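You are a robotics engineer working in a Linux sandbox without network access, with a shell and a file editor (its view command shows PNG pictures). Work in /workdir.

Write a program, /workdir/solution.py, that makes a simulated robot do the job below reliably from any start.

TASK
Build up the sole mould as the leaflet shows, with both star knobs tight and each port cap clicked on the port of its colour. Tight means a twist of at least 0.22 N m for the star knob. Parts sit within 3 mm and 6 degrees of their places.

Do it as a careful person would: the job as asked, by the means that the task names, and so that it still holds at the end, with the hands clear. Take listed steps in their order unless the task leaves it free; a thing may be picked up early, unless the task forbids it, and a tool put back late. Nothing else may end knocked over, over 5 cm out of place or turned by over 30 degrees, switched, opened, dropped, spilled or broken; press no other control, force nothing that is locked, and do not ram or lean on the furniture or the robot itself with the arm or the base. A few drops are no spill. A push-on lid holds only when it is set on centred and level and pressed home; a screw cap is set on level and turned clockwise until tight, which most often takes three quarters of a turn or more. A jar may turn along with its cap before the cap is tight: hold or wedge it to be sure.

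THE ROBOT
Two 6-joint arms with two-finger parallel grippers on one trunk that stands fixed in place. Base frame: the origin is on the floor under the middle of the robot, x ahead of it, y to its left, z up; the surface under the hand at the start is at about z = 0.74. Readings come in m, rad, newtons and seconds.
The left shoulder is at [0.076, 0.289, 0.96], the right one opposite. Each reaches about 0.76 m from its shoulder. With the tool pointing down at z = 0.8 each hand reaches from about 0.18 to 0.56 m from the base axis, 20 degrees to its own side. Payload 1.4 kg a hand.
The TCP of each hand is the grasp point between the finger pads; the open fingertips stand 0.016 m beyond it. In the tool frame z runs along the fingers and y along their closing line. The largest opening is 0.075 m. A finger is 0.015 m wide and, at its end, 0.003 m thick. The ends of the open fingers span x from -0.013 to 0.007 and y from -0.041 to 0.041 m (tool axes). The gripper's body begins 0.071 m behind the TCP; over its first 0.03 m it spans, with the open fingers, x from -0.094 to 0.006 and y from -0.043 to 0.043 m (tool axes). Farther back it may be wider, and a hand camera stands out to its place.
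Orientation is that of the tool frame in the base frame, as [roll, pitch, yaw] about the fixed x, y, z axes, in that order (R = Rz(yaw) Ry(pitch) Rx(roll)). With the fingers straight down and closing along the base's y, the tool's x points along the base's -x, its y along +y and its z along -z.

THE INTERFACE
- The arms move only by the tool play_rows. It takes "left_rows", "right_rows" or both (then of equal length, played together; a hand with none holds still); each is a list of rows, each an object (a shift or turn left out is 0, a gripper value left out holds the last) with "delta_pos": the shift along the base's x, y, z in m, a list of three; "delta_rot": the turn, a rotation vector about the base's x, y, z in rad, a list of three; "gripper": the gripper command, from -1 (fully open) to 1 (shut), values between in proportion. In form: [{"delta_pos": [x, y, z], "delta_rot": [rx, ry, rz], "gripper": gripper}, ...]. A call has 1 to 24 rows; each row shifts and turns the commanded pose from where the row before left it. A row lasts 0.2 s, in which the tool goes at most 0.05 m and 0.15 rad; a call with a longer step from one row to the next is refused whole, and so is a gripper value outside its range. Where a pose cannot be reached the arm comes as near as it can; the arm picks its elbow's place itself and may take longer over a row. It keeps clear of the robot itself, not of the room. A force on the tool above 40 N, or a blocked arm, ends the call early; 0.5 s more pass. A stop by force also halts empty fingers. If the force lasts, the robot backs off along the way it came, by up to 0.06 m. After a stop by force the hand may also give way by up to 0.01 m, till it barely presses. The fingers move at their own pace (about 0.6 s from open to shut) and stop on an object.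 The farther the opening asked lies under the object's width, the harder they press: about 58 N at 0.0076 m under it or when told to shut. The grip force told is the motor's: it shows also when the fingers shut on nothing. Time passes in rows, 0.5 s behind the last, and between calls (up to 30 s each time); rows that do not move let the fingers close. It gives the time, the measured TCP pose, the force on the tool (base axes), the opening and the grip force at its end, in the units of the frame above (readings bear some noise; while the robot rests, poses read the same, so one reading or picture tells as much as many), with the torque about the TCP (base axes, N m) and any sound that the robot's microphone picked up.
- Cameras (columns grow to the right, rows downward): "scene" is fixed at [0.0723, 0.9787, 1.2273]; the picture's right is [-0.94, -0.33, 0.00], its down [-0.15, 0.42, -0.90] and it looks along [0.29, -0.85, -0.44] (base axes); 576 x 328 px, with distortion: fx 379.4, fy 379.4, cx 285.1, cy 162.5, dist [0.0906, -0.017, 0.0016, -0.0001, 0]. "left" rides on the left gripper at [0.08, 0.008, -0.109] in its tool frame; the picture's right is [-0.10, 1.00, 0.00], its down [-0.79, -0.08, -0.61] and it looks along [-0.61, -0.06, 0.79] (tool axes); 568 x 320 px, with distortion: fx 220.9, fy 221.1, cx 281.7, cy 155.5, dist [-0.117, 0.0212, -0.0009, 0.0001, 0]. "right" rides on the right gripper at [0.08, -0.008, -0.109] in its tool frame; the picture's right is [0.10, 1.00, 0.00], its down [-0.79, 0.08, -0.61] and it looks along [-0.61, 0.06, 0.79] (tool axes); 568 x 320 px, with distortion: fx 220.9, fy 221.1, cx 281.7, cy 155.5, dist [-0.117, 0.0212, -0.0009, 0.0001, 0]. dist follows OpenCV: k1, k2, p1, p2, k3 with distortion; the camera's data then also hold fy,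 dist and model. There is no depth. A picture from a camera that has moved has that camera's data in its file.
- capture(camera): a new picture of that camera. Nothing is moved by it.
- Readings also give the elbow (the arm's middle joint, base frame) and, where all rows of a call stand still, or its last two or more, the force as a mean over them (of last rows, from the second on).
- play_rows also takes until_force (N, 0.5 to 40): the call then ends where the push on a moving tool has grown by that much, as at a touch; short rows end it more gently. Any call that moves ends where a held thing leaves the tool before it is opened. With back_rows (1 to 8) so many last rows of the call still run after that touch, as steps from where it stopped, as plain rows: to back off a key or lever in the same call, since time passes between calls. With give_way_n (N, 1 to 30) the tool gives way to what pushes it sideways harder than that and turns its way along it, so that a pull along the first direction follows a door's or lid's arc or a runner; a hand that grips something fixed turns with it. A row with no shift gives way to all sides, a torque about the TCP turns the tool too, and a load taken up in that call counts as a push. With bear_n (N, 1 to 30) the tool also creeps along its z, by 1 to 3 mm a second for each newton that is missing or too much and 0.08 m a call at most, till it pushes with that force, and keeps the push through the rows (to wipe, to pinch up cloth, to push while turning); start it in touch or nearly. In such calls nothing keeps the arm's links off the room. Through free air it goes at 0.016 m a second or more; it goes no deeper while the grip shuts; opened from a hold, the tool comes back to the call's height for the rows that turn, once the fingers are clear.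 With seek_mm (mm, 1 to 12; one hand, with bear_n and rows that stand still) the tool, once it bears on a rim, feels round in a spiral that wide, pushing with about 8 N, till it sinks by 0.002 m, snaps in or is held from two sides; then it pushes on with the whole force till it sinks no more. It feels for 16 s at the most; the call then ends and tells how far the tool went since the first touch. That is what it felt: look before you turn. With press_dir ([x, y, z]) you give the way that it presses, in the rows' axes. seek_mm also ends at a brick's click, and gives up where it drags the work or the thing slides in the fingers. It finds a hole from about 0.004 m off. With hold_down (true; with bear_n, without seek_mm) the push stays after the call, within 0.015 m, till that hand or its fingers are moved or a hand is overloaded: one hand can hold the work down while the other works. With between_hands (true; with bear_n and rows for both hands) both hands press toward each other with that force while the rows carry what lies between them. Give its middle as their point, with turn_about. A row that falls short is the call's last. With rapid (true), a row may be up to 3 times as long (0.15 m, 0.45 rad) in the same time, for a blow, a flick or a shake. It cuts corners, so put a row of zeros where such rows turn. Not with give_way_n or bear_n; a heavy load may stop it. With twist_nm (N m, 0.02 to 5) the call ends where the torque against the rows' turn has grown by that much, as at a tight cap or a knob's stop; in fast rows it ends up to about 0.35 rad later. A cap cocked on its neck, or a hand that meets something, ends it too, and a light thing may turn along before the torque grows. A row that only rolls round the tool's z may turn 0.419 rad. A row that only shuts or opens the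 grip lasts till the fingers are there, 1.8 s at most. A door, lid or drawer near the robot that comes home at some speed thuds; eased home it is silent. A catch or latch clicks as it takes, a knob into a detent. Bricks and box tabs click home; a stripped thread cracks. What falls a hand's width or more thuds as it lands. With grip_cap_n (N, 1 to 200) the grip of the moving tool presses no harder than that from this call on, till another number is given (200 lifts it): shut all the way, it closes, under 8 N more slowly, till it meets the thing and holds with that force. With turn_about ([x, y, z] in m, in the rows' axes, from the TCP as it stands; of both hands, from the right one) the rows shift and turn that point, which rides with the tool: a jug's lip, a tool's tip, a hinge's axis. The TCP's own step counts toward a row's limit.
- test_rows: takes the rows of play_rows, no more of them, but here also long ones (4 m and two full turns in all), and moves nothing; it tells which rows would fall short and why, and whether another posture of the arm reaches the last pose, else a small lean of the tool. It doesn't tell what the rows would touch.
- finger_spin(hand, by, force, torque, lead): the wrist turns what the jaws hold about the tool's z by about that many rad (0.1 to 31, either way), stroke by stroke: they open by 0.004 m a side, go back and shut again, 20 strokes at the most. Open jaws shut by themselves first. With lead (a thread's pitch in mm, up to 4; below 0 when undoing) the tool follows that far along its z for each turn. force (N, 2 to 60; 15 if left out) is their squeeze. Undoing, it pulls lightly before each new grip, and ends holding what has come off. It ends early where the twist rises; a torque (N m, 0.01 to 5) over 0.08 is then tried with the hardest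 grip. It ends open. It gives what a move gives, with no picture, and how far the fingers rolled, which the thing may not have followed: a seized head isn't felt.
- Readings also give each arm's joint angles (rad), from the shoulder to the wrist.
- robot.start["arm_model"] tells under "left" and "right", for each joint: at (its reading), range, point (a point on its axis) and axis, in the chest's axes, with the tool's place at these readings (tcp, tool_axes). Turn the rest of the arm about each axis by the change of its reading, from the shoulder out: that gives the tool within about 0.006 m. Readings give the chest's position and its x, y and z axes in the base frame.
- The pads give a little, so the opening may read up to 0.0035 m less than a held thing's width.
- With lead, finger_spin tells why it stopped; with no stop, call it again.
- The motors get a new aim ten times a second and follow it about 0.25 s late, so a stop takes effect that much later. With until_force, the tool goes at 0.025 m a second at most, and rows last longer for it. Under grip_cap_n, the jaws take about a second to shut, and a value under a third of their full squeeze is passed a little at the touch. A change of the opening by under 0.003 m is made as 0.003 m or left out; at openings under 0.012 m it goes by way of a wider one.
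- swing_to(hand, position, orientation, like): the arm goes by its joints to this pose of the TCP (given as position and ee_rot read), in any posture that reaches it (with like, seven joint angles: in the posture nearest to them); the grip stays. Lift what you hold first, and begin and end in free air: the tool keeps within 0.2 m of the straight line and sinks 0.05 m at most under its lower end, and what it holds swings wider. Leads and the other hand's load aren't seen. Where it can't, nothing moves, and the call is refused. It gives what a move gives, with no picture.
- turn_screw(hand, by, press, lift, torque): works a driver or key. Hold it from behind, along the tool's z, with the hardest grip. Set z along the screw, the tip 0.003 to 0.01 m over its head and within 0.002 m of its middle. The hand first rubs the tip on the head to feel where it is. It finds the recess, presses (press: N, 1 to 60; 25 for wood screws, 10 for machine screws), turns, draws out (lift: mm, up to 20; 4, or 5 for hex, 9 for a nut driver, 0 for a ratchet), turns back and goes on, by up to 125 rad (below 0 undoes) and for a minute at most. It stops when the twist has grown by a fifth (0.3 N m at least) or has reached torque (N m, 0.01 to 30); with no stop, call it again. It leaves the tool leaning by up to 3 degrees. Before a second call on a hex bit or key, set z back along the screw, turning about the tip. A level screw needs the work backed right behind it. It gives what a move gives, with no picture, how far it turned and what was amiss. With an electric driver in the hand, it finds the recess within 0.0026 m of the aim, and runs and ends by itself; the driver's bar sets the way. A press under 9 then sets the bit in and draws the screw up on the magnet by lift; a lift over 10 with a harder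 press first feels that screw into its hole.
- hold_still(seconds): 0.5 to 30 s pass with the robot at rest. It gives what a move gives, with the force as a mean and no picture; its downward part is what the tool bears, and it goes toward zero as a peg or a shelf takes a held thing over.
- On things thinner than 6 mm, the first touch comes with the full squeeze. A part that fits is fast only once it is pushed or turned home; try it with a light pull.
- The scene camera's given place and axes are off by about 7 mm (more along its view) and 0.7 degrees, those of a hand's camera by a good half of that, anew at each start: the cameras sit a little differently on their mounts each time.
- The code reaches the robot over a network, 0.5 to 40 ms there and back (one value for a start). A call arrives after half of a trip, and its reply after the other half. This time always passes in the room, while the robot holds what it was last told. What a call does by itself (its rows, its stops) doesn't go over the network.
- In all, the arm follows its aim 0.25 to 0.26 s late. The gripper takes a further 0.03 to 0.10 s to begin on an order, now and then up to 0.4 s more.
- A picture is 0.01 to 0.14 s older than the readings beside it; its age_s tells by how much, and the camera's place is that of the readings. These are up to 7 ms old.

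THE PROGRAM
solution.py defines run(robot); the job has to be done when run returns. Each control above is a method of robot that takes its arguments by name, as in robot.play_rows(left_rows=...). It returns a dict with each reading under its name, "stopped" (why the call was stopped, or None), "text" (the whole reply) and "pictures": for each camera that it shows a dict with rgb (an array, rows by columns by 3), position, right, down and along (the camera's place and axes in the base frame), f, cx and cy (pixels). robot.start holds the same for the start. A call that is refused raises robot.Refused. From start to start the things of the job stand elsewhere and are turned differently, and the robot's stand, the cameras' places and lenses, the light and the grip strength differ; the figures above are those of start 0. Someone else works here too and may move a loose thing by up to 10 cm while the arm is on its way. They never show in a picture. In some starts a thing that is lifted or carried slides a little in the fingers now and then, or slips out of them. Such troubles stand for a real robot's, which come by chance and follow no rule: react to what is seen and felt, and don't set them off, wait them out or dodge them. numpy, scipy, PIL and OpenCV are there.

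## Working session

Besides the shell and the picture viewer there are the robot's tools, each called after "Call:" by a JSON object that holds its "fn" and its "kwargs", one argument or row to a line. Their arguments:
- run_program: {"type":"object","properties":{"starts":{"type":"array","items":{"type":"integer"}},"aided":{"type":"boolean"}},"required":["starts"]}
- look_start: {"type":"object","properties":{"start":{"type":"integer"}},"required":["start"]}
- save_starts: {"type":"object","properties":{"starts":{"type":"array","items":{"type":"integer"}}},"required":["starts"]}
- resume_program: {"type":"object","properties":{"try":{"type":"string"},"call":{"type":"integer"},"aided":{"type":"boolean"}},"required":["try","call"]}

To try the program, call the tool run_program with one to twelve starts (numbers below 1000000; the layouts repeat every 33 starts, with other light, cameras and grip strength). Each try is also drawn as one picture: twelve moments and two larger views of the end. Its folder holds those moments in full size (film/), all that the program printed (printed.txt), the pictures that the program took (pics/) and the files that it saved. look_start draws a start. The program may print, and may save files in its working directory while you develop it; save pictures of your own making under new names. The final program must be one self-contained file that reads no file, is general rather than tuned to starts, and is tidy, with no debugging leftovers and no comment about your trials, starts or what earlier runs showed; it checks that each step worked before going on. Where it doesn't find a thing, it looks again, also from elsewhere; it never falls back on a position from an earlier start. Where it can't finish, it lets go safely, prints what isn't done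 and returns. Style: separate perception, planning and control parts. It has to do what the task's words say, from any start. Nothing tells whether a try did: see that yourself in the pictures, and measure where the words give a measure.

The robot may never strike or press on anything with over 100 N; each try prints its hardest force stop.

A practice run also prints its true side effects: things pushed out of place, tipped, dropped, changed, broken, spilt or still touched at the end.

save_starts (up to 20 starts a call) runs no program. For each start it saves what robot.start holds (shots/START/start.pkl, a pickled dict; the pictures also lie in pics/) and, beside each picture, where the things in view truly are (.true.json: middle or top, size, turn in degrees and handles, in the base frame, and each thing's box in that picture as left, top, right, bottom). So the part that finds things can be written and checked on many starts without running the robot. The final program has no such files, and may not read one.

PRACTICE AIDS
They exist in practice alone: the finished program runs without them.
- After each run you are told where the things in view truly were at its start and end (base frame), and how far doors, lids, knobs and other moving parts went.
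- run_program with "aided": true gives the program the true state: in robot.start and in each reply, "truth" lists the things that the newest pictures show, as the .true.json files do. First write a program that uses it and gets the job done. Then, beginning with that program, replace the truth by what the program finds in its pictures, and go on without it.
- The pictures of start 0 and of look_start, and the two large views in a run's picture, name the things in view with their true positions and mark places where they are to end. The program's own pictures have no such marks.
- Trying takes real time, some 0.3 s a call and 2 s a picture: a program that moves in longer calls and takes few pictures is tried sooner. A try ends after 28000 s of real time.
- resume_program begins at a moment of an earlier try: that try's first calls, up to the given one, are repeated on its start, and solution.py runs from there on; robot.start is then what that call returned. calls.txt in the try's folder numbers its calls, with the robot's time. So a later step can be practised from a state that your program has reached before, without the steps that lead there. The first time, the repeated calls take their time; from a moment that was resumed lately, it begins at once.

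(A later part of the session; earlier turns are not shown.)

```bash
cd /workdir && cat src/a_geometry.py src/b_robot.py
```

```text
"""Builds up the sole mould with two arms and their hand cameras.

The file has five parts: geometry, models (robot and mould), perception, planning and control,
followed by the job itself. Lengths are metres unless multiplied by MM; poses are 4x4 matrices.
"""
import copy
import functools
import itertools
from collections import namedtuple

import cv2
import numpy as np
from scipy.interpolate import CubicSpline
from scipy.spatial import ConvexHull
from scipy.spatial.transform import Rotation

MM = 1e-3
DEG = np.pi / 180
HANDS = ('left', 'right')
TABLE = 0.74


class Trouble(Exception):
    """A step did not work out."""


# ======================================================================================
# Geometry
# ======================================================================================

def pose(rotation=np.eye(3), position=(0, 0, 0)):
    T = np.eye(4)
    T[:3, :3], T[:3, 3] = rotation, position
    return T


def shift(x=0., y=0., z=0.):
    return pose(position=(x, y, z))


def turn(axis, angle):
    """Rotation about the x (0), y (1) or z (2) axis."""
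    T, i, j = np.eye(4), (axis + 1) % 3, (axis + 2) % 3
    T[i, i] = T[j, j] = np.cos(angle)
    T[j, i], T[i, j] = np.sin(angle), -np.sin(angle)
    return T


def flat(x, y, z, yaw):
    return shift(x, y, z) @ turn(2, yaw)


def yaw_of(T):
    return np.arctan2(T[1, 0], T[0, 0])


def lean_of(T):
    """Angle between a frame's z axis and the vertical."""
    return np.arccos(np.clip(T[2, 2], -1, 1))


def inv(T):
    return pose(T[:3, :3].T, -T[:3, :3].T @ T[:3, 3])


def apply(T, points):
    return np.asarray(points, float) @ T[:3, :3].T + T[:3, 3]


def from_twist(v):
    return pose(cv2.Rodrigues(np.array(v[3:], float))[0], v[:3])


def to_twist(T):
    return np.r_[T[:3, 3], Rotation.from_matrix(T[:3, :3]).as_rotvec()]


def adjoint(T):
    """Carries a twist (shift, turn) from frame T into T's parent frame."""
    R, (x, y, z) = T[:3, :3], T[:3, 3]
    A = np.zeros((6, 6))
    A[:3, :3] = A[3:, 3:] = R
    A[:3, 3:] = np.array([[0, -z, y], [z, 0, -x], [-y, x, 0]]) @ R
    return A


def difference(goal, T):
    """Shift and rotation vector, both in the parent's axes, that take T to goal."""
    return np.r_[goal[:3, 3] - T[:3, 3], to_twist(goal @ inv(T))[3:]]


def displaced(T, step):
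    """The inverse of difference()."""
    return pose(from_twist(step)[:3, :3] @ T[:3, :3], T[:3, 3] + step[:3])


def spread(mm, degrees):
    """Covariance of a twist from standard deviations, one or three of each kind."""
    return np.diag(np.r_[np.ones(3) * mm * MM, np.ones(3) * degrees * DEG] ** 2)


def unit(v):
    return v / (np.linalg.norm(v, axis=-1, keepdims=True) + 1e-12)


def norm(v):
    return np.linalg.norm(v, axis=-1)


def circle(x, y, radius, n=16):
    a = np.arange(n) * 2 * np.pi / n
    return np.c_[x + radius * np.cos(a), y + radius * np.sin(a)]


def box(x0, x1, y0, y1):
    return np.array([(x0, y0), (x1, y0), (x1, y1), (x0, y1)], float)


def along(points, step, closed=True):
    """Points about one step apart on a polyline, with their tangents."""
    points = np.asarray(points, float)
    ends = np.roll(points, -1, 0) if closed else points[1:]
    samples = [(a + (b - a) * (k + .5) / n, unit(b - a)) for a, b in zip(points, ends)
               for n in [max(1, round(norm(b - a) / step))] for k in range(n)]
    return np.array([s[0] for s in samples]), np.array([s[1] for s in samples])


class Solids:
    """A union of convex solids, each given as planes n.x + d <= 0."""

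    def __init__(self, pieces):
        self.pieces = list(pieces)
        self.planes = np.vstack(self.pieces) if self.pieces else np.array([[0, 0, 1, 1e3]])
        self.firsts = np.cumsum([0] + [len(p) for p in self.pieces[:-1]])

    def __add__(self, other):
        return Solids(self.pieces + other.pieces)

    def placed(self, T, grown=0.):
        return Solids(p @ inv(T) - (0, 0, 0, grown) for p in self.pieces)

    def distance(self, points):
        """A lower bound of each point's distance; negative inside."""
        heights = points @ self.planes[:, :3].T + self.planes[:, 3]
        return np.maximum.reduceat(heights, self.firsts, axis=-1).min(-1)

    def hide(self, points, eye):
        """Whether the straight way from each point to the eye passes through a solid."""
        here = points @ self.planes[:, :3].T + self.planes[:, 3]
        rate = self.planes @ np.r_[eye, 1] - here + 1e-12
        crossing = -here / rate
        enters = np.maximum.reduceat(np.where(rate < 0, crossing, 0), self.firsts, axis=1)
        leaves = np.minimum.reduceat(np.where(rate > 0, crossing, 1), self.firsts, axis=1)
        return (np.maximum(enters, 0) < np.minimum(leaves, 1)).any(1)


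def hull(points):
    """The planes of the convex hull of some points."""
    return np.unique(ConvexHull(points).equations.round(7), axis=0)


# ======================================================================================
# Models
# ======================================================================================

class Shape:
    """A rigid body: solids for clearance and occlusion, edges for fitting. Built in mm."""

    def __init__(self):
        self.solids = Solids([])
        self.corners = []
        self.edges = np.zeros((0, 13))      # point, tangent, both face normals, crease shows
        self.barrels = []                   # x, y, radius, bottom, top of round sides

    def solid(self, corners):
        self.corners.append(np.array(corners) * MM)
        self.solids += Solids([hull(self.corners[-1])])
        return self

    def edge(self, points, tangents, one, other, crease):
        n = len(points)
        faces = [np.broadcast_to(f, (n, 3)) for f in (one, other)]
        self.edges = np.vstack([self.edges, np.c_[points * MM, tangents, *faces, np.full(n, crease)]])
        return self

    def rim(self, outline, z, step, up=1, crease=True, closed=True):
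        """The edge of a level face; the outline runs anticlockwise round the material."""
        points, tangents = along(np.c_[outline, np.full(len(outline), z)], step, closed)
        return self.edge(points, tangents, (0, 0, up), np.cross(tangents, (0, 0, 1)), crease)

    def hole(self, x, y, radius, z, up=1):
        return self.rim(circle(x, y, radius * 1.035, 12)[::-1], z, 99, up)

    def block(self, outline, bottom, top):
        return self.solid([(*p, z) for p in outline for z in (bottom, top)])

    def prism(self, outline, bottom, top, step, crease=True):
        self.rim(outline, top, step, 1, crease).rim(outline, bottom, step, -1, crease)
        return self.block(outline, bottom, top)

    def cylinder(self, x, y, radius, bottom, top, crease=False):
        self.barrels.append(np.array([x, y, radius, bottom, top]) * MM)
        for z, up in ((top, 1), (bottom, -1)):
            self.rim(circle(x, y, radius * 1.01, 20), z, 99, up, crease)
        return self.block(circle(x, y, radius, 10), bottom, top)

    def outline(self, eye):
        """Points and tangents of the edges that an eye, given in the body's frame, can see."""
        e = self.edges
        one, other = (((eye - e[:, :3]) * e[:, k:k + 3]).sum(1) > 0 for k in (6, 9))
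        rows = [e[(one != other) | (one & other & (e[:, 12] > 0)), :6]]
        for x, y, radius, bottom, top in self.barrels:
            away = eye[:2] - (x, y)
            if norm(away) > 1.5 * radius:
                n = max(1, int((top - bottom) / (3 * MM)))
                for side in (-1, 1):
                    a = np.arctan2(away[1], away[0]) + side * np.arccos(radius / norm(away))
                    rows.append([(x + radius * np.cos(a), y + radius * np.sin(a),
                                  bottom + (top - bottom) * (k + .5) / n, 0, 0, 1) for k in range(n)])
        rows = np.vstack(rows)
        rows = rows[~self.solids.placed(np.eye(4), -0.5 * MM).hide(rows[:, :3], eye)]
        return rows[:, :3], rows[:, 3:]


# Sections of a finger in the tool frame: z, back x, front x, thickness (mm).
FINGER = np.array([(15.7, -4.4, 6.5, 2.8), (8.2, -11.4, 6.9, 4.2), (0, -18.4, 7, 5.5), (-10, -27, 7, 7.6),
                   (-20, -37, 7.3, 10.7), (-32, -49, 7.3, 15.9), (-45, -63, 7, 21.7), (-57, -97, 7, 24.4),
                   (-71, -97, 7, 24.4)])
PALM = box(-94, 8, -55, 55), -105, -66
OPEN = 75 * MM


def gripper_shape(width):
    """Fingers and palm at an opening, with the finger edges that the hand's camera sees."""
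    shape, half = Shape(), width / MM / 2
    for side in (-1, 1):
        for a, b in ((0, 3), (3, 6), (6, 7), (7, 8)):
            shape.solid([(x, side * (half + t), z) for z, back, front, thick in FINGER[[a, b]]
                         for x in (back, front) for t in (0, thick)])
        outer = [(6.9, 3.1, 14), (6.8, 4.6, 6), (7.2, 5.8, -2), (6.5, 7.6, -10), (7.4, 10.7, -20),
                 (7.3, 15.9, -32), (7, 21.7, -45)]
        inner = [(2.7, 0, 15.8), (-4.4, 0, 15.7), (-11.4, 0, 8.2), (-18.4, 0, -.1), (-24.1, 0, -11.4)]
        for line in (outer, inner, [(6.8, .6, 15.4), (6.9, 2.5, 15.4)]):
            points = (np.array(line) + (0, half, 0)) * (1, side, 1)
            shape.edge(*along(points, 3, False), (1, 0, 0), (1, 0, 0), True)
    return shape.block(*PALM)


@functools.lru_cache(32)
def gripper_skin(width):
    """Points on the fingers, the palm, the wrist and the camera, dense enough to test clearance with."""
    points = []
    for z in (15.7, 12, 8, 4, 0, -5, -10, -16, -23, -30, -37, -45, -51, -57, -68):
        back, front, thick = (np.interp(-z, -FINGER[:, 0], FINGER[:, k]) for k in (1, 2, 3))
        corners = [(back, 0), (front, 0), (front, thick), (back, thick * (1 if z < -50 else .6))]
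        section = np.vstack([corners, along(corners, 14)[0]]) + (0, width / MM / 2)
        points += [(x, side * y, z) for x, y in section for side in (-1, 1)]
    points += [(x, y, -66) for x in np.linspace(-98, 10, 10) for y in np.linspace(-55, 55, 10)]
    points += [(*p, z) for p in along(box(-100, 14, -58, 58), 16)[0] for z in (-85, -105)]
    points += [(*p, z) for p in circle(-44, 0, 40, 14) for z in (-130, -160, -190)]
    points += [(x, y, z) for x, z in ((72, -112), (80, -106), (89, -100), (97, -109), (105, -120), (86, -136), (50, -116),
                                      (30, -116)) for y in (-22, -11, 0, 11, 22)]
    return np.array(points) * MM


class Linkage:
    """The nominal kinematics of one arm, in six joint angles."""
    AXES = (2, 1, 1, 1, 0, 2)
    LINKS = [shift(), shift(.02), shift(z=.264), shift(-.06, 0, .245), shift(z=.0741), shift()]
    TOOL = shift(.0444, 0, .1662)
    MASSES = ((1, (0, 0, .13), 1.2), (2, (-.05, 0, .13), 1.), (3, (0, 0, .04), .45),
              (4, (0, 0, .02), .4), (5, (0, 0, .07), .7))
    LOW = np.array([-1.9, -1.1, .5, -1.5, -1.3, -2.02])
    HIGH = np.array([1.9, 2., 2.85, 1.5, 1.3, 2.02])
    EASE = np.array([.3, .3, .45, .1, .3, .15])

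    def __init__(self, hand, chest):
        self.origin = np.array(chest) + (.06, .3 if hand == 'left' else -.3, 0)

    def frames(self, q):
        """The frame of every joint, then that of the tool."""
        frames = [shift(*self.origin)]
        for link, axis, angle in zip(self.LINKS, self.AXES, q):
            frames.append(frames[-1] @ link @ turn(axis, angle))
        return frames[1:] + [frames[-1] @ self.TOOL]

    def twists(self, frames):
        """What each joint's turning does, as columns in the base frame."""
        axes = np.array([F[:3, a] for F, a in zip(frames, self.AXES)])
        return np.c_[np.cross([F[:3, 3] for F in frames[:6]], axes), axes].T

    def gravity(self, q, load):
        """The joint torques that the arm's weight and a load at the TCP cause."""
        frames = self.frames(q)
        twists, torque = self.twists(frames), np.zeros(6)
        for k, centre, mass in self.MASSES + ((6, (0, 0, 0), load),):
            x, y, _ = apply(frames[k], centre)
            torque[:k + 1] += np.array([0, 0, -1, -y, x, 0]) @ twists[:, :k + 1] * 9.81 * mass
        return torque

    def angles(self, T):
        """Joint angles for one tool pose or a stack of them, limits aside; NaN out of reach."""
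        R = T[..., :3, :3]
        x, y, z = np.moveaxis(T[..., :3, 3] - R @ self.TOOL[:3, 3] - self.origin, -1, 0)
        q0 = np.arctan2(y, x)
        radial = np.cos(q0)[..., None] * R[..., 0, :] + np.sin(q0)[..., None] * R[..., 1, :]
        across = np.cos(q0)[..., None] * R[..., 1, :] - np.sin(q0)[..., None] * R[..., 0, :]
        pitch = np.arctan2(radial[..., 2], R[..., 2, 2]) % (2 * np.pi)
        upper, fore, wrist = self.LINKS[2][2, 3], self.LINKS[3][:3, 3], self.LINKS[4][2, 3]
        out = np.hypot(x, y) - self.LINKS[1][0, 3] - wrist * np.sin(pitch)
        up = z - wrist * np.cos(pitch)
        c = (out ** 2 + up ** 2 - upper ** 2 - fore @ fore) / (2 * upper * norm(fore))
        bend = np.arccos(np.where(abs(c) <= 1, c, np.nan))
        q1 = np.arctan2(out, up) - np.arctan2(norm(fore) * np.sin(bend), upper + norm(fore) * c)
        q2 = bend - np.arctan2(fore[0], fore[2])
        return np.stack([q0, q1, q2, pitch - q1 - q2, -np.arcsin(np.clip(across[..., 2], -1, 1)),
                         np.arctan2(across[..., 0], across[..., 1])], -1)

    def strain(self, q):
        """A cost for postures near a joint's limit or near full stretch; infinite beyond."""
        room = np.minimum(q - self.LOW, self.HIGH - q)
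        cost = (np.maximum(1 - room / self.EASE, 0) ** 2).sum(-1)
        return np.where((room > 0).all(-1), cost, np.inf)


def tool_pose(position, yaw=0., tilt=0., roll=0.):
    """Fingers down, the camera towards the robot at yaw 0; tilt points them away from the camera."""
    return flat(*position, yaw) @ turn(1, np.pi - tilt) @ turn(0, roll)


PLATFORM = Shape().block(box(-150, 170, -460, 460), 800, 872).block(box(-150, 115, -365, 365), 872, 1060)
```

```bash
cd /workdir && cat src/c_mould.py src/g_control.py
```

```text
BASE_HEIGHT, BOARD_HEIGHT = 20, 8
SOLE = np.array([(26.9, 28.8), (15.2, 27.4), (3.5, 25.7), (-8.2, 23.9), (-20, 22.9), (-31.8, 22.7), (-43.6, 22.3),
                 (-55.4, 21.1), (-66.3, 16.8), (-73.6, 7.8), (-74.8, -3.9), (-69.5, -14.2), (-59.4, -20.2),
                 (-47.8, -22.2), (-36, -22.9), (-24.2, -23.7), (-12.4, -24.7), (-.7, -26), (11.1, -27.6),
                 (22.8, -28.6), (34.6, -28.2), (46.3, -26.1), (57.3, -21.8), (66.7, -14.8), (73.3, -5),
                 (75.5, 6.5), (71.3, 17.3), (61.8, 24.1), (50.5, 27.4), (38.7, 28.8)])
PIN_HOLES = [(x, y) for x in (-80, 80) for y in (-42, 42)]
STUDS = [(-113, 0), (113, 0)]
PORTS = {'red': (-118, -56), 'blue': (118, -56)}
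DOWELS = [(-62, 0), (-40, 0), (-18, 0), (12, 0), (34, 3), (60, 3)]
RACK_PINS, RACK_SPRUE, RACK_HEIGHT = [(115, y) for y in (100, 58, 16, -26)], (115, -85), 14


def smooth(outline, n):
    spline = CubicSpline(np.arange(len(outline) + 1), np.vstack([outline, outline[:1]]), bc_type='periodic')
    return spline(np.arange(n) * len(outline) / n)


def base_shape():
    """The mould base; its origin is the middle of its top, x runs from heel to toe."""
    shape = Shape().prism(box(-135, 135, -75, 75), -BASE_HEIGHT, 0, 6, crease=False).rim(smooth(SOLE, 90), .3, 99)
    for x, y in PIN_HOLES:
        shape.hole(x, y, 5.33, 0)
    for x, y in PORTS.values():
        shape.rim(circle(x, y, 13.72), .45, 99).block(circle(x, y, 4.8, 8), 0, 14)
    for x, y in STUDS:
        shape.block(circle(x, y, 4.3, 8), 0, 50)
    for x, y in DOWELS:
        shape.block(circle(x, y, 3.3, 6), 0, 9)
    return shape


def board_shape(depth, width):
    return Shape().prism(box(-depth / 2, depth / 2, -width / 2, width / 2), -BOARD_HEIGHT, 0, 8, crease=False)


def sole_outline(grown):
    points = smooth(SOLE, 400)
    return points + grown * unit(np.roll(points, -1, 0) - np.roll(points, 1, 0))[:, ::-1] * (1, -1)


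def sole_side(side):
    """One long side of the inserts' outline, from heel to toe."""
    points = sole_outline(-.2)
    points = np.roll(points, -points[:, 0].argmin(), 0)
    tip = points[:, 0].argmax()
    return points[:tip + 1] if side < 0 else np.vstack([points[tip:], points[:1]])[::-1]


def resampled(line, step):
    lengths = np.r_[0, np.cumsum(norm(np.diff(line, axis=0)))]
    at = np.linspace(0, lengths[-1], max(2, round(lengths[-1] / step) + 1))
    return np.c_[np.interp(at, lengths, line[:, 0]), np.interp(at, lengths, line[:, 1])]


def insert_shape(x0, x1, holes):
    """The piece of the sole between two cuts, centred between them."""
    sides = [sole_side(side) for side in (-1, 1)]
    sides = [np.c_[x, np.interp(x, *s.T)] for s in sides for x in [np.linspace(max(x0, s[0, 0]), min(x1, s[-1, 0]), 300)]]
    middle = np.array([(x0 + x1) / 2, 0])
    fine, coarse = (np.vstack([resampled(sides[0], step), resampled(sides[1], step)[::-1]]) - middle for step in (3, 14))
    fine = fine[norm(fine - np.roll(fine, 1, 0)) > .1]
    shape = Shape().rim(fine, 12, 3).rim(fine, 0, 3, -1).block(coarse, 0, 12)
    for x, y, radius in holes:
        shape.hole(x - middle[0], y, radius, 12).hole(x - middle[0], y, radius, 0, -1)
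    return shape


def ring_shape(side):
    """The side ring on the base's -y or +y side; its origin lies midway between its holes."""
    points = sole_outline(.9)
    points = np.roll(points, -np.argmax(points[:, 1] * side < 0), 0)
    curve = resampled(points[points[:, 1] * side > .25], 4)[::-1]
    outline = np.vstack([curve, np.array([(95, .25), (95, 55), (-95, 55), (-95, .25)]) * side]) - (0, 42 * side)
    shape = Shape().rim(outline, 24, 4).rim(outline, 0, 8, -1)
    steps = np.vstack([(-95 * side, .25 * side), resampled(curve, 16), (95 * side, .25 * side)]) - (0, 42 * side)
    for a, b in zip(steps, steps[1:]):
        shape.block([a, b, (b[0], 13 * side), (a[0], 13 * side)], 0, 24)
    for x in (-80, 80):
        shape.hole(x, 0, 5.5, 24)
    return shape


def plate_shape():
    """The core plate; its origin is the middle of the face that rests on the rings."""
    half = np.array([(95, -55), (95, -15), (127, -15), (127, 15), (95, 15), (95, 55)])
    shape = Shape().rim(np.vstack([half, -half]), 8, 6).rim(np.vstack([half, -half]), 0, 12, -1)
    shape.block(box(-95, 95, -55, 55), 0, 8).block(box(-127, 127, -15, 15), 0, 8).block(SOLE[::3] * .9, -6, 0)
    for x, y, radius in [(*p, 5.5) for p in PIN_HOLES] + [(*p, 4.6) for p in STUDS] + [(50, 0, 6.3)]:
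        shape.hole(x, y, radius, 8)
    shape.prism(box(-40, 22, -7.5, 7.5), 21.5, 36, 4, crease=False)
    return shape.block(box(-39, -29, -5, 5), 8, 21).block(box(9, 19, -5, 5), 8, 21)


def knob_shape():
    shape, arc = Shape().cylinder(0, 0, 8.5, 0, 12), np.linspace(-80, 80, 6) * DEG
    centres = circle(0, 0, 10, 5)
    outline = np.array([c + 8 * np.array([np.cos(k * 72 * DEG + a), np.sin(k * 72 * DEG + a)])
                        for k, c in enumerate(centres) for a in arc])
    shape.rim(outline, 24.4, 99, 1, False).rim(outline, 12, 99, -1, False)
    for centre in centres:
        shape.barrels.append(np.r_[centre, 8, 12, 25] * MM)
        shape.block(circle(*centre, 8, 8), 12, 25)
    return shape.block(centres, 12, 25).hole(0, 0, 4, 0, -1)


def leaflet_shape():
    """The leaflet on its stand, as steps; its origin is the middle of its lower edge."""
    shape = Shape()
    for k in range(15):
        shape.block(box(10 * k - 4, 170, -216, 216), 0, 20 * k + 22)
    return shape


class Kind:
    """What the parts of one kind have in common.

    symmetry: how many turns about its z axis look alike (0: round). rests: the pitches, in degrees,
    at which it can lie on a level surface. grips: across which faces it is held, as middle, turn of the
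    closing line from its y axis, and width. force: the squeeze that it is held with.
    """

    def __init__(self, shape, paint, symmetry, rests, grips, force=60, mass=0., leeway=0, slotted=False, painted=slice(None)):
        self.shape, self.paint, self.symmetry, self.force, self.mass = shape, paint, symmetry, force, mass
        self.leeway, self.slotted = leeway * DEG, slotted
        self.rests = np.array(rests) * DEG
        self.grips = [(shift(*np.array(middle) * MM) @ turn(2, yaw * DEG), width * MM) for middle, yaw, width in grips]
        self.corners = np.vstack(shape.corners)
        self.middle = (self.corners.min(0) + self.corners.max(0)) / 2
        self.radius = norm(self.corners - self.middle).max()
        self.body = np.vstack([.7 * corners + .3 * corners.mean(0) for corners in shape.corners[painted]])

    def accepts(self, find, margin=0.):
        return find.paint > .4 and find.share > (.78 if self.paint == 'metal' else .48) + margin

    def resting(self, x, y, level, yaw, pitch):
        """Its pose when it lies with its middle over a point."""
        R = turn(2, yaw) @ turn(1, -pitch)
        middle = apply(R, self.middle)
        return shift(x - middle[0], y - middle[1], level - apply(R, self.corners)[:, 2].min()) @ R

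    def yaws(self, pitch, step):
        """The turns about the vertical that look different at that pitch."""
        repeats = self.symmetry if abs(np.sin(pitch)) < .1 else 1
        return np.arange(0, 2 * np.pi / repeats - 1e-6, step) if repeats else [0.]


def round_grips(width, *heights):
    return [((0, 0, z), 0, width) for z in heights]


def cap_kind(colour):
    shape = Shape().cylinder(0, 0, 8.5, 0, 23.5).hole(0, 0, 4.5, 0, -1)
    return Kind(shape, colour, 0, (0, 90, 180), round_grips(17, 13, 17), force=25, leeway=18)


KINDS = {
    'heel': Kind(insert_shape(-76.5, -28.5, [(-62, 0, 3.4), (-40, 0, 3.4)]), 'metal', 1, (0,), [((9, 0, 7), 0, 44.5)], slotted=True),
    'waist': Kind(insert_shape(-27.5, 21.5, [(-18, 0, 3.4), (-3, 0, 7.35), (12, 0, 3.4)]), 'metal', 1, (0,),
                  [((0, -.3, 7), 0, 52)], slotted=True),
    'toe': Kind(insert_shape(22.5, 76.5, [(34, 3, 3.4), (60, 3, 3.4)]), 'metal', 1, (0,), [((-13, .4, 7), 0, 57)], slotted=True),
    'vent': Kind(Shape().cylinder(0, 0, 6.8, 1, 13.5).rim(circle(0, 0, 3.5, 8), 13.5, 99), 'brass', 0, (0, 90, 180),
                 round_grips(13.8, 7, 10), leeway=22),
    'pin': Kind(Shape().cylinder(0, 0, 5, 1.5, 56.5), 'steel', 0, (0, 90), round_grips(10, 34, 44)),
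    'outer ring': Kind(ring_shape(-1), 'metal', 1, (0,), [((0, 1.7, 19), 0, 29.5)], mass=.45),
    'inner ring': Kind(ring_shape(1), 'metal', 1, (0,), [((0, -2, 19), 0, 30)], mass=.45),
    'plate': Kind(plate_shape(), 'metal', 1, (0,), [((0, 0, 29), 0, 15)], mass=.6, painted=slice(2)),
    'sprue': Kind(Shape().cylinder(0, 0, 6, .5, 8).cylinder(0, 0, 12, 8, 22).hole(0, 0, 7, 22), 'brass', 0, (0, 90, 180),
                  round_grips(24, 15), leeway=8),
    'collar': Kind(Shape().cylinder(0, 0, 12, 0, 8).hole(0, 0, 4.5, 8).hole(0, 0, 4.5, 0, -1), 'slate', 0, (0, 90),
                   round_grips(24, 5), leeway=30),
    'knob': Kind(knob_shape(), 'black', 5, (0, 58, 90, 180), [((.95, 0, 18.5), 90, 34.1), ((0, 0, 18.5), 0, 35)],
                 leeway=12, painted=slice(1, None)),
    'red cap': cap_kind('red'),
    'blue cap': cap_kind('blue'),
}
LEAFLET = leaflet_shape()
LANDMARKS = {
    'base': base_shape(),
    'parts board': board_shape(300, 260).block(box(99.5, 131.5, -120, 120), 0, RACK_HEIGHT),
    'plates board': board_shape(310, 270),
}

# The leaflet's steps: the kind of part, its seat on the base, and how far above the seat it first touches.
Step = namedtuple('Step', 'kind seat entry release')
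STEPS = [Step(kind, shift(*np.array(seat) * MM), entry * MM, 6.5 * MM * (kind == 'vent')) for kind, seat, entry in [
    ('heel', (-52.5, 0, 0), 9), ('waist', (-3, 0, 0), 12), ('toe', (49.5, 0, 0), 12), ('vent', (-3, 0, 0), 12),
    *[('pin', (*hole, -16), 16) for hole in PIN_HOLES],
    ('outer ring', (0, -42, 0), 42), ('inner ring', (0, 42, 0), 42), ('plate', (0, 0, 24), 26), ('sprue', (50, 0, 24), 8),
    *[('collar', (*stud, 32), 18) for stud in STUDS], *[('knob', (*stud, 40), 10) for stud in STUDS],
    ('red cap', (*PORTS['red'], 0), 14), ('blue cap', (*PORTS['blue'], 0), 14)]]


# ======================================================================================
# Control
# ======================================================================================

class Dropped(Trouble):
    """The held part has left the fingers."""


def read_pose(reply, hand):
    return pose(Rotation.from_euler('xyz', reply[hand + '_ee_rot']).as_matrix(), reply[hand + '_position'])


def picture_pose(picture):
    left, _, right = np.linalg.svd(np.array([picture['right'], picture['down'], picture['along']], float).T)
    return pose(left @ right, picture['position'])


class Arm:
    """Moves one arm in the calibrated frame. Rows are worked out from the readings, which takes up the sag."""

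    def __init__(self, robot, hand, calibration):
        self.robot, self.hand, self.calibration = robot, hand, calibration
        self.linkage, self.reply = calibration.linkages[hand], robot.start
        self.load, self.held_width = 0., None

    @property
    def posture(self):
        return self.linkage.angles(read_pose(self.reply, self.hand))

    @property
    def tool(self):
        return self.calibration.tool(self.hand, self.posture, self.load)

    @property
    def width(self):
        return self.reply[self.hand + '_grip_width']

    def posture_for(self, T):
        q = self.calibration.angles(self.hand, T, self.load)
        if not np.isfinite(q).all():
            raise Trouble(f'out of reach for the {self.hand} arm')
        return q

    def play(self, steps, gripper=None, **options):
        """Plays steps (shift, rotation vector) as rows. Tells why it stopped early, if it did."""
        rows = [{'delta_pos': [float(v) for v in step[:3]], 'delta_rot': [float(v) for v in step[3:]]} for step in steps]
        if gripper is not None:
            rows[0]['gripper'] = float(gripper)
        for first in range(0, len(rows), 24):
            self.reply = self.robot.play_rows(**{self.hand + '_rows': rows[first:first + 24]}, **options)
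            if self.held_width is not None and self.width < self.held_width - 5 * MM:
                raise Dropped('the part has slipped out')
            if self.reply['stopped']:
                return self.reply['stopped']
        return None

    def steps_through(self, postures, pace):
        """Steps along straight lines in joint space, from the present posture through the given ones."""
        postures = [self.posture, *postures]
        fine = np.vstack([np.linspace(a, b, 2 + int(norm(b - a) / .05))[:-1] for a, b in zip(postures, postures[1:])] + [postures[-1]])
        poses = [self.linkage.frames(q)[-1] for q in fine]
        moves = np.array([difference(b, a) for a, b in zip(poses, poses[1:])])
        times = np.r_[0, np.cumsum(np.maximum(norm(moves[:, :3]) / .046, norm(moves[:, 3:]) / .14) / pace + 1e-9)]
        at = np.linspace(0, times[-1], 2 + int(times[-1]))
        poses = [self.linkage.frames(q)[-1] for q in np.array([np.interp(at, times, column) for column in fine.T]).T]
        return [difference(b, a) for a, b in zip(poses, poses[1:])]

    def follow(self, postures, pace=1.):
        stopped = self.play(self.steps_through(postures, pace))
        if stopped:
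            raise Trouble(f'the {self.hand} arm was stopped: {stopped}')

    def line(self, T, stride=15 * MM, **options):
        """Goes straight to a pose."""
        step = difference(self.linkage.frames(self.posture_for(T))[-1], read_pose(self.reply, self.hand))
        count = 1 + int(max(norm(step[:3]) / stride, norm(step[3:]) / .08))
        return self.play([step / count] * count, **options)

    def settle(self, T, tolerance=.5 * MM, tries=3):
        """Corrects the tool's place until it is near a pose; its height matters less."""
        for _ in range(tries):
            miss = difference(T, self.tool)
            if norm(miss[:3] * (1, 1, .5)) < tolerance and norm(miss[3:]) < tolerance / .07:
                break
            self.line(T)

    def open(self, width=OPEN):
        self.held_width, self.load = None, 0.
        self.play([np.zeros(6)], 1 - 2 * width / OPEN)

    def close(self, force):
        self.play([np.zeros(6)], 1, grip_cap_n=force)
        return self.width

    def look(self):
        picture = self.robot.capture(camera=self.hand)['pictures'][self.hand]
        return View(picture, self.hand, self.posture, self.width, self.load)
```

```bash
cd /workdir && cat src/d_vision.py
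```

```text
# ======================================================================================
# Perception
# ======================================================================================

class View:
    """One picture of a hand camera, with the arm's readings at that moment."""
    LIGHT = np.linspace(0, 1, 256, dtype=np.float32) ** 2.2

    def __init__(self, picture, hand, reading, width, load=0.):
        self.rgb = np.ascontiguousarray(picture['rgb'][..., :3])
        self.focal = np.array([picture['f'], picture['fy']])
        self.centre = np.array([picture['cx'], picture['cy']])
        self.lens = np.array(picture['dist'], float)
        self.size = np.array(self.rgb.shape[1::-1])
        self.hand, self.reading, self.width, self.load = hand, reading, width, load
        self.tool = self.camera = None      # calibrated poses
        self.blockers = Solids([])
        self.white = None                   # the table's colour

    def pixels(self, points):
        """Where points given in the camera's frame appear."""
        x, y = np.moveaxis(np.clip(points[..., :2] / np.maximum(points[..., 2:], MM), -2, 2), -1, 0)
        k1, k2, p1, p2, k3 = self.lens
        r2 = x * x + y * y
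        gain = 1 + r2 * (k1 + r2 * (k2 + r2 * k3))
        return np.stack([x * gain + 2 * p1 * x * y + p2 * (r2 + 2 * x * x),
                         y * gain + p1 * (r2 + 2 * y * y) + 2 * p2 * x * y], -1) * self.focal + self.centre

    def project(self, points):
        return self.pixels(apply(inv(self.camera), points))

    def rays(self, pixels):
        """The viewing directions of pixels, in the base frame."""
        K = np.array([[self.focal[0], 0, self.centre[0]], [0, self.focal[1], self.centre[1]], [0, 0, 1]])
        xy = cv2.undistortPointsIter(np.array(pixels, float).reshape(-1, 1, 2), K, self.lens, None, None,
                                     (3, 30, 1e-7)).reshape(-1, 2)
        return np.c_[xy, np.ones(len(xy))] @ self.camera[:3, :3].T

    def on_plane(self, pixels, z):
        rays, eye = self.rays(pixels), self.camera[:3, 3]
        return eye + rays * (z - eye[2]) / np.minimum(rays[:, 2:], -1e-3)

    def inside(self, pixels, border=3):
        return ((pixels > border) & (pixels < self.size - 1 - border)).all(-1)

    def shows(self, points, surroundings=Solids([])):
        seen = apply(inv(self.camera), points)
        shown = self.inside(self.pixels(seen)) & (seen[:, 2] > np.maximum(.03, .4 * norm(seen)))
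        shown[shown] = ~surroundings.hide(points[shown], self.camera[:3, 3])
        return shown

    def crop(self, pixels, border):
        """The part of the picture round some pixels, and its corner."""
        x, y, width, height = cv2.boundingRect(np.float32(pixels.reshape(-1, 2)))
        low = np.clip((x - border, y - border), 0, self.size - 8).astype(int)
        high = np.clip((x + width + border, y + height + border), low + 8, self.size).astype(int)
        return self.rgb[low[1]:high[1], low[0]:high[0]], low

    def gripper_mask(self):
        mask = np.zeros(self.rgb.shape[:2], np.uint8)
        for corners in gripper_shape(self.width).corners:
            cv2.fillConvexPoly(mask, cv2.convexHull(self.project(apply(self.tool, corners)).astype(np.int32)), 1)
        return cv2.dilate(mask, np.ones((7, 7)))

    def look_at(self, points):
        """The colours at a grid of level points, and how well each is seen (0: not at all)."""
        pixels, away = self.project(points), self.camera[:3, 3] - points
        free = self.inside(pixels, 1) & (self.sample(self.gripper_mask(), pixels, cv2.INTER_NEAREST) == 0)
        free &= -away @ self.camera[:3, 2] > .4 * norm(away)
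        return self.sample(self.rgb, pixels).astype(np.float32), free * away[..., 2] ** 3 / norm(away) ** 5

    @staticmethod
    def sample(image, pixels, method=cv2.INTER_LINEAR):
        return cv2.remap(image, pixels.astype(np.float32), None, method, borderMode=cv2.BORDER_REPLICATE)


class Edges:
    """A shape's edges in one view, each paired with the best contrast step across it."""

    def __init__(self, view, shape, T, blockers):
        body = inv(view.camera) @ T
        points, tangents = shape.outline(inv(body)[:3, 3])
        keep = view.shows(apply(T, points), blockers)
        self.view, self.points, seen = view, points[keep], apply(body, points[keep])
        self.pixels = view.pixels(seen)
        slopes = np.stack([view.pixels(seen + e) - self.pixels for e in np.eye(3) * 1e-5], -1) / 1e-5
        ways = unit(np.einsum('nij,nj->ni', slopes, tangents[keep] @ body[:3, :3].T))
        self.normals = ways[:, ::-1] * (1, -1)
        self.gains = np.einsum('ni,nij->nj', self.normals, slopes) * seen[:, 2:]
        self.slopes = slopes @ body[:3, :3]
        self.offsets, self.strength = np.zeros((2, len(seen)))

    def agreement(self, twists, blur):
        """For each small displacement of the shape, how many of its edges meet like edges in the picture."""
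        if not len(self.points):
            return np.zeros(len(twists))
        thin = 1 + len(self.points) // 150
        slopes, points = self.slopes[::thin], self.points[::thin]
        slopes = np.dstack([slopes, np.cross(points[:, None], slopes)]).astype(np.float32)
        pixels = np.float32(self.pixels[::thin]) + np.tensordot(np.float32(twists), slopes, (1, 2))
        image, corner = self.view.crop(pixels, 3 * blur + 3)
        field = View.sample(edge_field(image, blur), pixels - np.float32(corner))
        return thin * np.tensordot(field, np.float32(doubled(self.normals[::thin])), 2)

    def pair(self, reach):
        """Looks for the contrast steps within so many pixels."""
        if not len(self.points):
            return self
        ways, steps = self.normals[:, ::-1] * (-1, 1), np.arange(-reach - 1.5, reach + 1.6, .5)
        lines = self.pixels[:, None] + steps[:, None] * self.normals[:, None]
        image, corner = self.view.crop(lines, 4)
        light = cv2.LUT(image, View.LIGHT)
        profile = sum(View.sample(light, lines - corner + k * ways[:, None], cv2.INTER_CUBIC) for k in (-1, 0, 1)) / 3
        slope, steps = norm(profile[:, 2:] - profile[:, :-2]), steps[1:-1]
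        contrast = 75 * slope / np.sqrt(abs(profile[:, 1:-1].mean(2)) + .004)
        peak = (slope[:, 1:-1] >= slope[:, 2:]) & (slope[:, 1:-1] >= slope[:, :-2])
        score = peak * contrast[:, 1:-1] * np.exp(-.5 * (steps[1:-1] / (.7 * reach)) ** 2)
        rows, best = np.arange(len(score)), score.argmax(1) + 1
        a, b, c = (slope[rows, best + k] for k in (-1, 0, 1))
        self.offsets = steps[best] + .25 * np.clip((a - c) / np.minimum(a - 2 * b + c, -1e-9), -1, 1)
        self.strength = contrast[rows, best] * peak[rows, best - 1]
        return self

    def misses(self, T):
        """How far each edge lies from its contrast step, in pixels, and how the pose changes that."""
        body = inv(self.view.camera) @ T
        seen = apply(body, self.points)
        pull = self.gains @ body[:3, :3] / seen[:, 2:]
        return (self.gains * seen).sum(1) / seen[:, 2] - self.offsets, np.c_[pull, np.cross(self.points, pull)]

    def equations(self, T, scale):
        miss, J = self.misses(T)
        weight = np.clip(self.strength / 4 - .5, 0, 1) / (1 + (miss / scale) ** 2) ** 2 / max(scale, .5) ** 2
        return J.T @ (weight[:, None] * J), J.T @ (weight * miss)

    def hits(self, T):
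        return (abs(self.misses(T)[0]) < .6) & (self.strength > 4)


def edge_field(image, blur):
    """Edge directions as doubled angles, of length near 1 wherever there is clear contrast."""
    image = cv2.GaussianBlur(image.astype(np.float32), (0, 0), .7)
    gx, gy = (cv2.Sobel(image, cv2.CV_32F, *order) / 8 for order in ((1, 0), (0, 1)))
    xx, yy, xy = (gx * gx).mean(2), (gy * gy).mean(2), (gx * gy).mean(2)
    field = np.dstack([xx - yy, 2 * xy]) / (xx + yy + 30)[..., None]
    return cv2.GaussianBlur(field, (0, 0), blur)


def doubled(normals):
    x, y = normals.T
    return np.c_[x * x - y * y, 2 * x * y]


def search_pose(views, shape, T, doubt, surroundings=Solids([]), blurs=(4, 3, 2, 1.5, 1), own_gripper=True):
    """Narrows a widely uncertain pose down by scoring random poses against the pictures' edges."""
    random = np.random.default_rng(0)
    for blur in blurs:
        twists = random.multivariate_normal(np.zeros(6), doubt, 3000 if blur == blurs[0] else 1000)
        twists[0] = 0
        score = sum(Edges(v, shape, T, v.blockers + surroundings if own_gripper else surroundings).agreement(twists, blur)
                    for v in views)
        best = twists[np.argsort(-score, kind='stable')[:12]]
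        T, doubt = T @ from_twist(best[0]), (best - best[0]).T @ (best - best[0]) / 12 + doubt / 25
    return T


class TopView:
    """A level plane as seen from straight above, in several views. Colours are relative to the table's."""

    def __init__(self, views, region, z, step):
        x0, x1, y0, y1 = region
        self.corner, self.step = np.array([x0, y0, z]), step
        self.points = np.dstack(np.meshgrid(np.arange(x0, x1, step), np.arange(y0, y1, step), z))
        looks = [(np.uint8(colour), np.float32(quality)) for colour, quality in (v.look_at(self.points) for v in views)]
        best = np.max([quality for _, quality in looks], 0)
        self.seen, self.layers = best > 0, []
        for view, (colour, quality) in zip(views, looks):
            weight = cv2.erode(quality * (quality > .25 * best), np.ones((3, 3)))
            x, y, width, height = cv2.boundingRect(np.uint8(weight > 0))
            if min(width, height) > 4:
                window = np.s_[y:y + height, x:x + width]
                self.layers.append((window, colour[window].copy(), np.float32(view.white), weight[window][..., None].copy()))

    def mean(self, measure, channels=1):
        """The mean over the views of something that is measured in a colour picture."""
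        total, weights = np.zeros((*self.seen.shape, channels), np.float32), np.full((*self.seen.shape, 1), 1e-9, np.float32)
        for window, colour, white, weight in self.layers:
            total[window] += weight * np.atleast_3d(measure(colour / white))
            weights[window] += weight
        return total / weights

    def match(self, channels, template, yaws):
        """Best score and its yaw at each place. template(yaw) gives points and their channel weights."""
        best, best_yaw = np.full(self.seen.shape, -np.inf), np.zeros(self.seen.shape)
        for yaw in yaws:
            points, weights = template(yaw)
            cells = np.round(points[:, :2] / self.step).astype(int)
            half = abs(cells).max(0)
            kernel = np.zeros((2 * half[1] + 1, 2 * half[0] + 1, weights.shape[1]), np.float32)
            np.add.at(kernel, tuple((cells + half).T[::-1]), weights)
            score = sum(cv2.filter2D(np.float32(channels[..., k]), -1, kernel[..., k], borderType=cv2.BORDER_CONSTANT)
                        for k in range(weights.shape[1]))
            best_yaw[score > best], best = yaw, np.maximum(best, score)
        return best, best_yaw

    def peaks(self, score, yaw, count, apart):
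        """The best few matches as (score, pose)."""
        found, score = [], score.copy()
        for _ in range(count):
            cell = np.unravel_index(score.argmax(), score.shape)
            found.append((score[cell], flat(*self.points[cell], yaw[cell])))
            score[norm(self.points - self.points[cell]) < apart] = -np.inf
        return found


Fit = namedtuple('Fit', 'pose information hits edges')
PICTURE_NOISE = spread(.3, .08)


def fit_pose(views, shape, T, doubt, surroundings=Solids([]), reaches=(4, 3, 2, 1.5), own_gripper=True):
    """Refines a shape's pose from its edges. With several views each camera may be a little off."""
    start, prior = T, np.linalg.inv(doubt)
    slack = [np.zeros(6) for _ in views]
    for reach in reaches:
        matches = [Edges(v, shape, T @ from_twist(s), v.blockers + surroundings if own_gripper else surroundings).pair(reach)
                   for v, s in zip(views, slack)]
        for _ in range(3):
            information, pull, parts = np.zeros((6, 6)), np.zeros(6), []
            for match, s in zip(matches, slack):
                H, b = match.equations(T @ from_twist(s), .3 * reach)
                A = adjoint(inv(T) @ match.view.tool)
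                noise = A @ PICTURE_NOISE @ A.T * (len(views) > 1)
                damping = np.linalg.inv(np.eye(6) + H @ noise)
                parts.append((noise, damping @ H, damping @ (b - H @ s)))
                information, pull = information + parts[-1][1], pull + parts[-1][2]
            step = -np.linalg.solve(information + prior, pull + prior @ to_twist(inv(start) @ T))
            slack = [-noise @ (b + H @ step) for noise, H, b in parts]
            T = T @ from_twist(step)
    hits = [m.hits(T @ from_twist(s)) for m, s in zip(matches, slack)]
    return Fit(T, information, sum(h.sum() for h in hits), sum(len(h) for h in hits))


class Calibration:
    """Where the arms and their cameras truly are, found from pictures of the landmarks.

    Per arm it estimates six joint offsets, the arm's mounting, the camera's mounting and the
    joints' sag per torque; per landmark its place on the table.
    """
    ARM_DOUBT = np.r_[[.05] * 6, [.012] * 3, [.025] * 3, [.004] * 3, [.008] * 3, 1e-5, .002, .003, .008, .008, 1e-5]
    MARK_DOUBT = np.array([.015, .015, .05])
    MARKS = ('base', 'parts board', 'plates board')

    def __init__(self, linkages, mounts):
        self.linkages, self.mounts = linkages, mounts
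        self.doubt = np.r_[self.ARM_DOUBT, self.ARM_DOUBT, np.tile(self.MARK_DOUBT, len(self.MARKS))]
        self.values = np.zeros(len(self.doubt))
        self.covariance = np.diag(self.doubt ** 2)
        self.prior = self.values, np.diag(self.doubt ** -2)
        self.marks, self.sightings = {}, []

    def columns(self, name):
        first = 24 * HANDS.index(name) if name in HANDS else 48 + 3 * self.MARKS.index(name)
        return slice(first, first + (24 if name in HANDS else 3))

    def mark(self, name):
        x, y, yaw = self.values[self.columns(name)]
        return self.marks[name] @ flat(x, y, 0, yaw)

    def mount(self, hand):
        """The camera's pose in the tool frame."""
        return self.mounts[hand] @ from_twist(self.values[self.columns(hand)][12:18])

    def stand(self, hand):
        origin = shift(*self.linkages[hand].origin)
        return origin @ from_twist(self.values[self.columns(hand)][6:12]) @ inv(origin)

    def true_frames(self, hand, q, torque):
        x, stand = self.values[self.columns(hand)], self.stand(hand)
        return [stand @ F for F in self.linkages[hand].frames(q + x[:6] + x[18:] * torque)]

    def tool(self, hand, q, load=0.):
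        return self.true_frames(hand, q, self.linkages[hand].gravity(q, load))[-1]

    def angles(self, hand, T, load=None):
        """The joint readings at which the tool truly has pose T. With no load given, the sag is left out."""
        linkage, x = self.linkages[hand], self.values[self.columns(hand)]
        q = linkage.angles(inv(self.stand(hand)) @ T) - x[:6]
        return q if load is None else q - x[18:] * linkage.gravity(q, load)

    def locate(self, view):
        view.tool = self.tool(view.hand, view.reading, view.load)
        view.camera = view.tool @ self.mount(view.hand)
        view.blockers = gripper_shape(view.width).solids.placed(view.tool, 1.5 * MM)

    def predict(self, hand, q, torque, name):
        """A landmark's pose in the camera frame, its slope by the estimates, and its noise."""
        J, own = np.zeros((6, len(self.values))), self.columns(hand)
        if name == 'fingers':
            J[:, own][:, 12:18] = -adjoint(self.mount(hand))
            return inv(self.mount(hand)), J, spread(.1, .05)
        linkage, frames, mark = self.linkages[hand], self.true_frames(hand, q, torque), self.mark(name)
        camera, joints = frames[-1] @ self.mount(hand), linkage.twists(frames)
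        J[:, own] = -adjoint(inv(mark)) @ np.c_[joints, adjoint(shift(*linkage.origin)), adjoint(camera), joints * torque]
        J[:, self.columns(name)] = np.eye(6)[:, [0, 1, 5]]
        A = adjoint(inv(mark) @ frames[-1])
        return inv(camera) @ mark, J, A @ PICTURE_NOISE @ A.T

    def doubt_of(self, view, name):
        """The covariance of a landmark's pose as this view should show it."""
        _, J, noise = self.predict(view.hand, view.reading, self.linkages[view.hand].gravity(view.reading, view.load), name)
        return J @ self.covariance @ J.T + noise

    def add(self, view, name, fit):
        torque = self.linkages[view.hand].gravity(view.reading, view.load)
        self.sightings.append((view.hand, view.reading, torque, name, inv(view.camera) @ fit.pose, fit.information))

    def solve(self, rounds=2, robust=True):
        for _ in range(rounds):
            H = self.prior[1]
            b = H @ (self.values - self.prior[0])
            for hand, q, torque, name, seen, information in self.sightings:
                expected, J, noise = self.predict(hand, q, torque, name)
                miss = to_twist(inv(seen) @ expected)
                W = np.linalg.solve(np.eye(6) + information @ noise, information)
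                W = W / (1 + robust * (miss @ W @ miss) / 20)
                H, b = H + J.T @ W @ J, b + J.T @ W @ miss
            self.covariance = np.linalg.inv(H)
            self.values = self.values - self.covariance @ b

    def carry_on(self, drift):
        """Folds all sightings into the prior, and lets the estimates drift by that share of their first doubt."""
        self.covariance = self.covariance + np.diag((drift * self.doubt) ** 2)
        self.prior, self.sightings = (self.values, np.linalg.inv(self.covariance)), []
```

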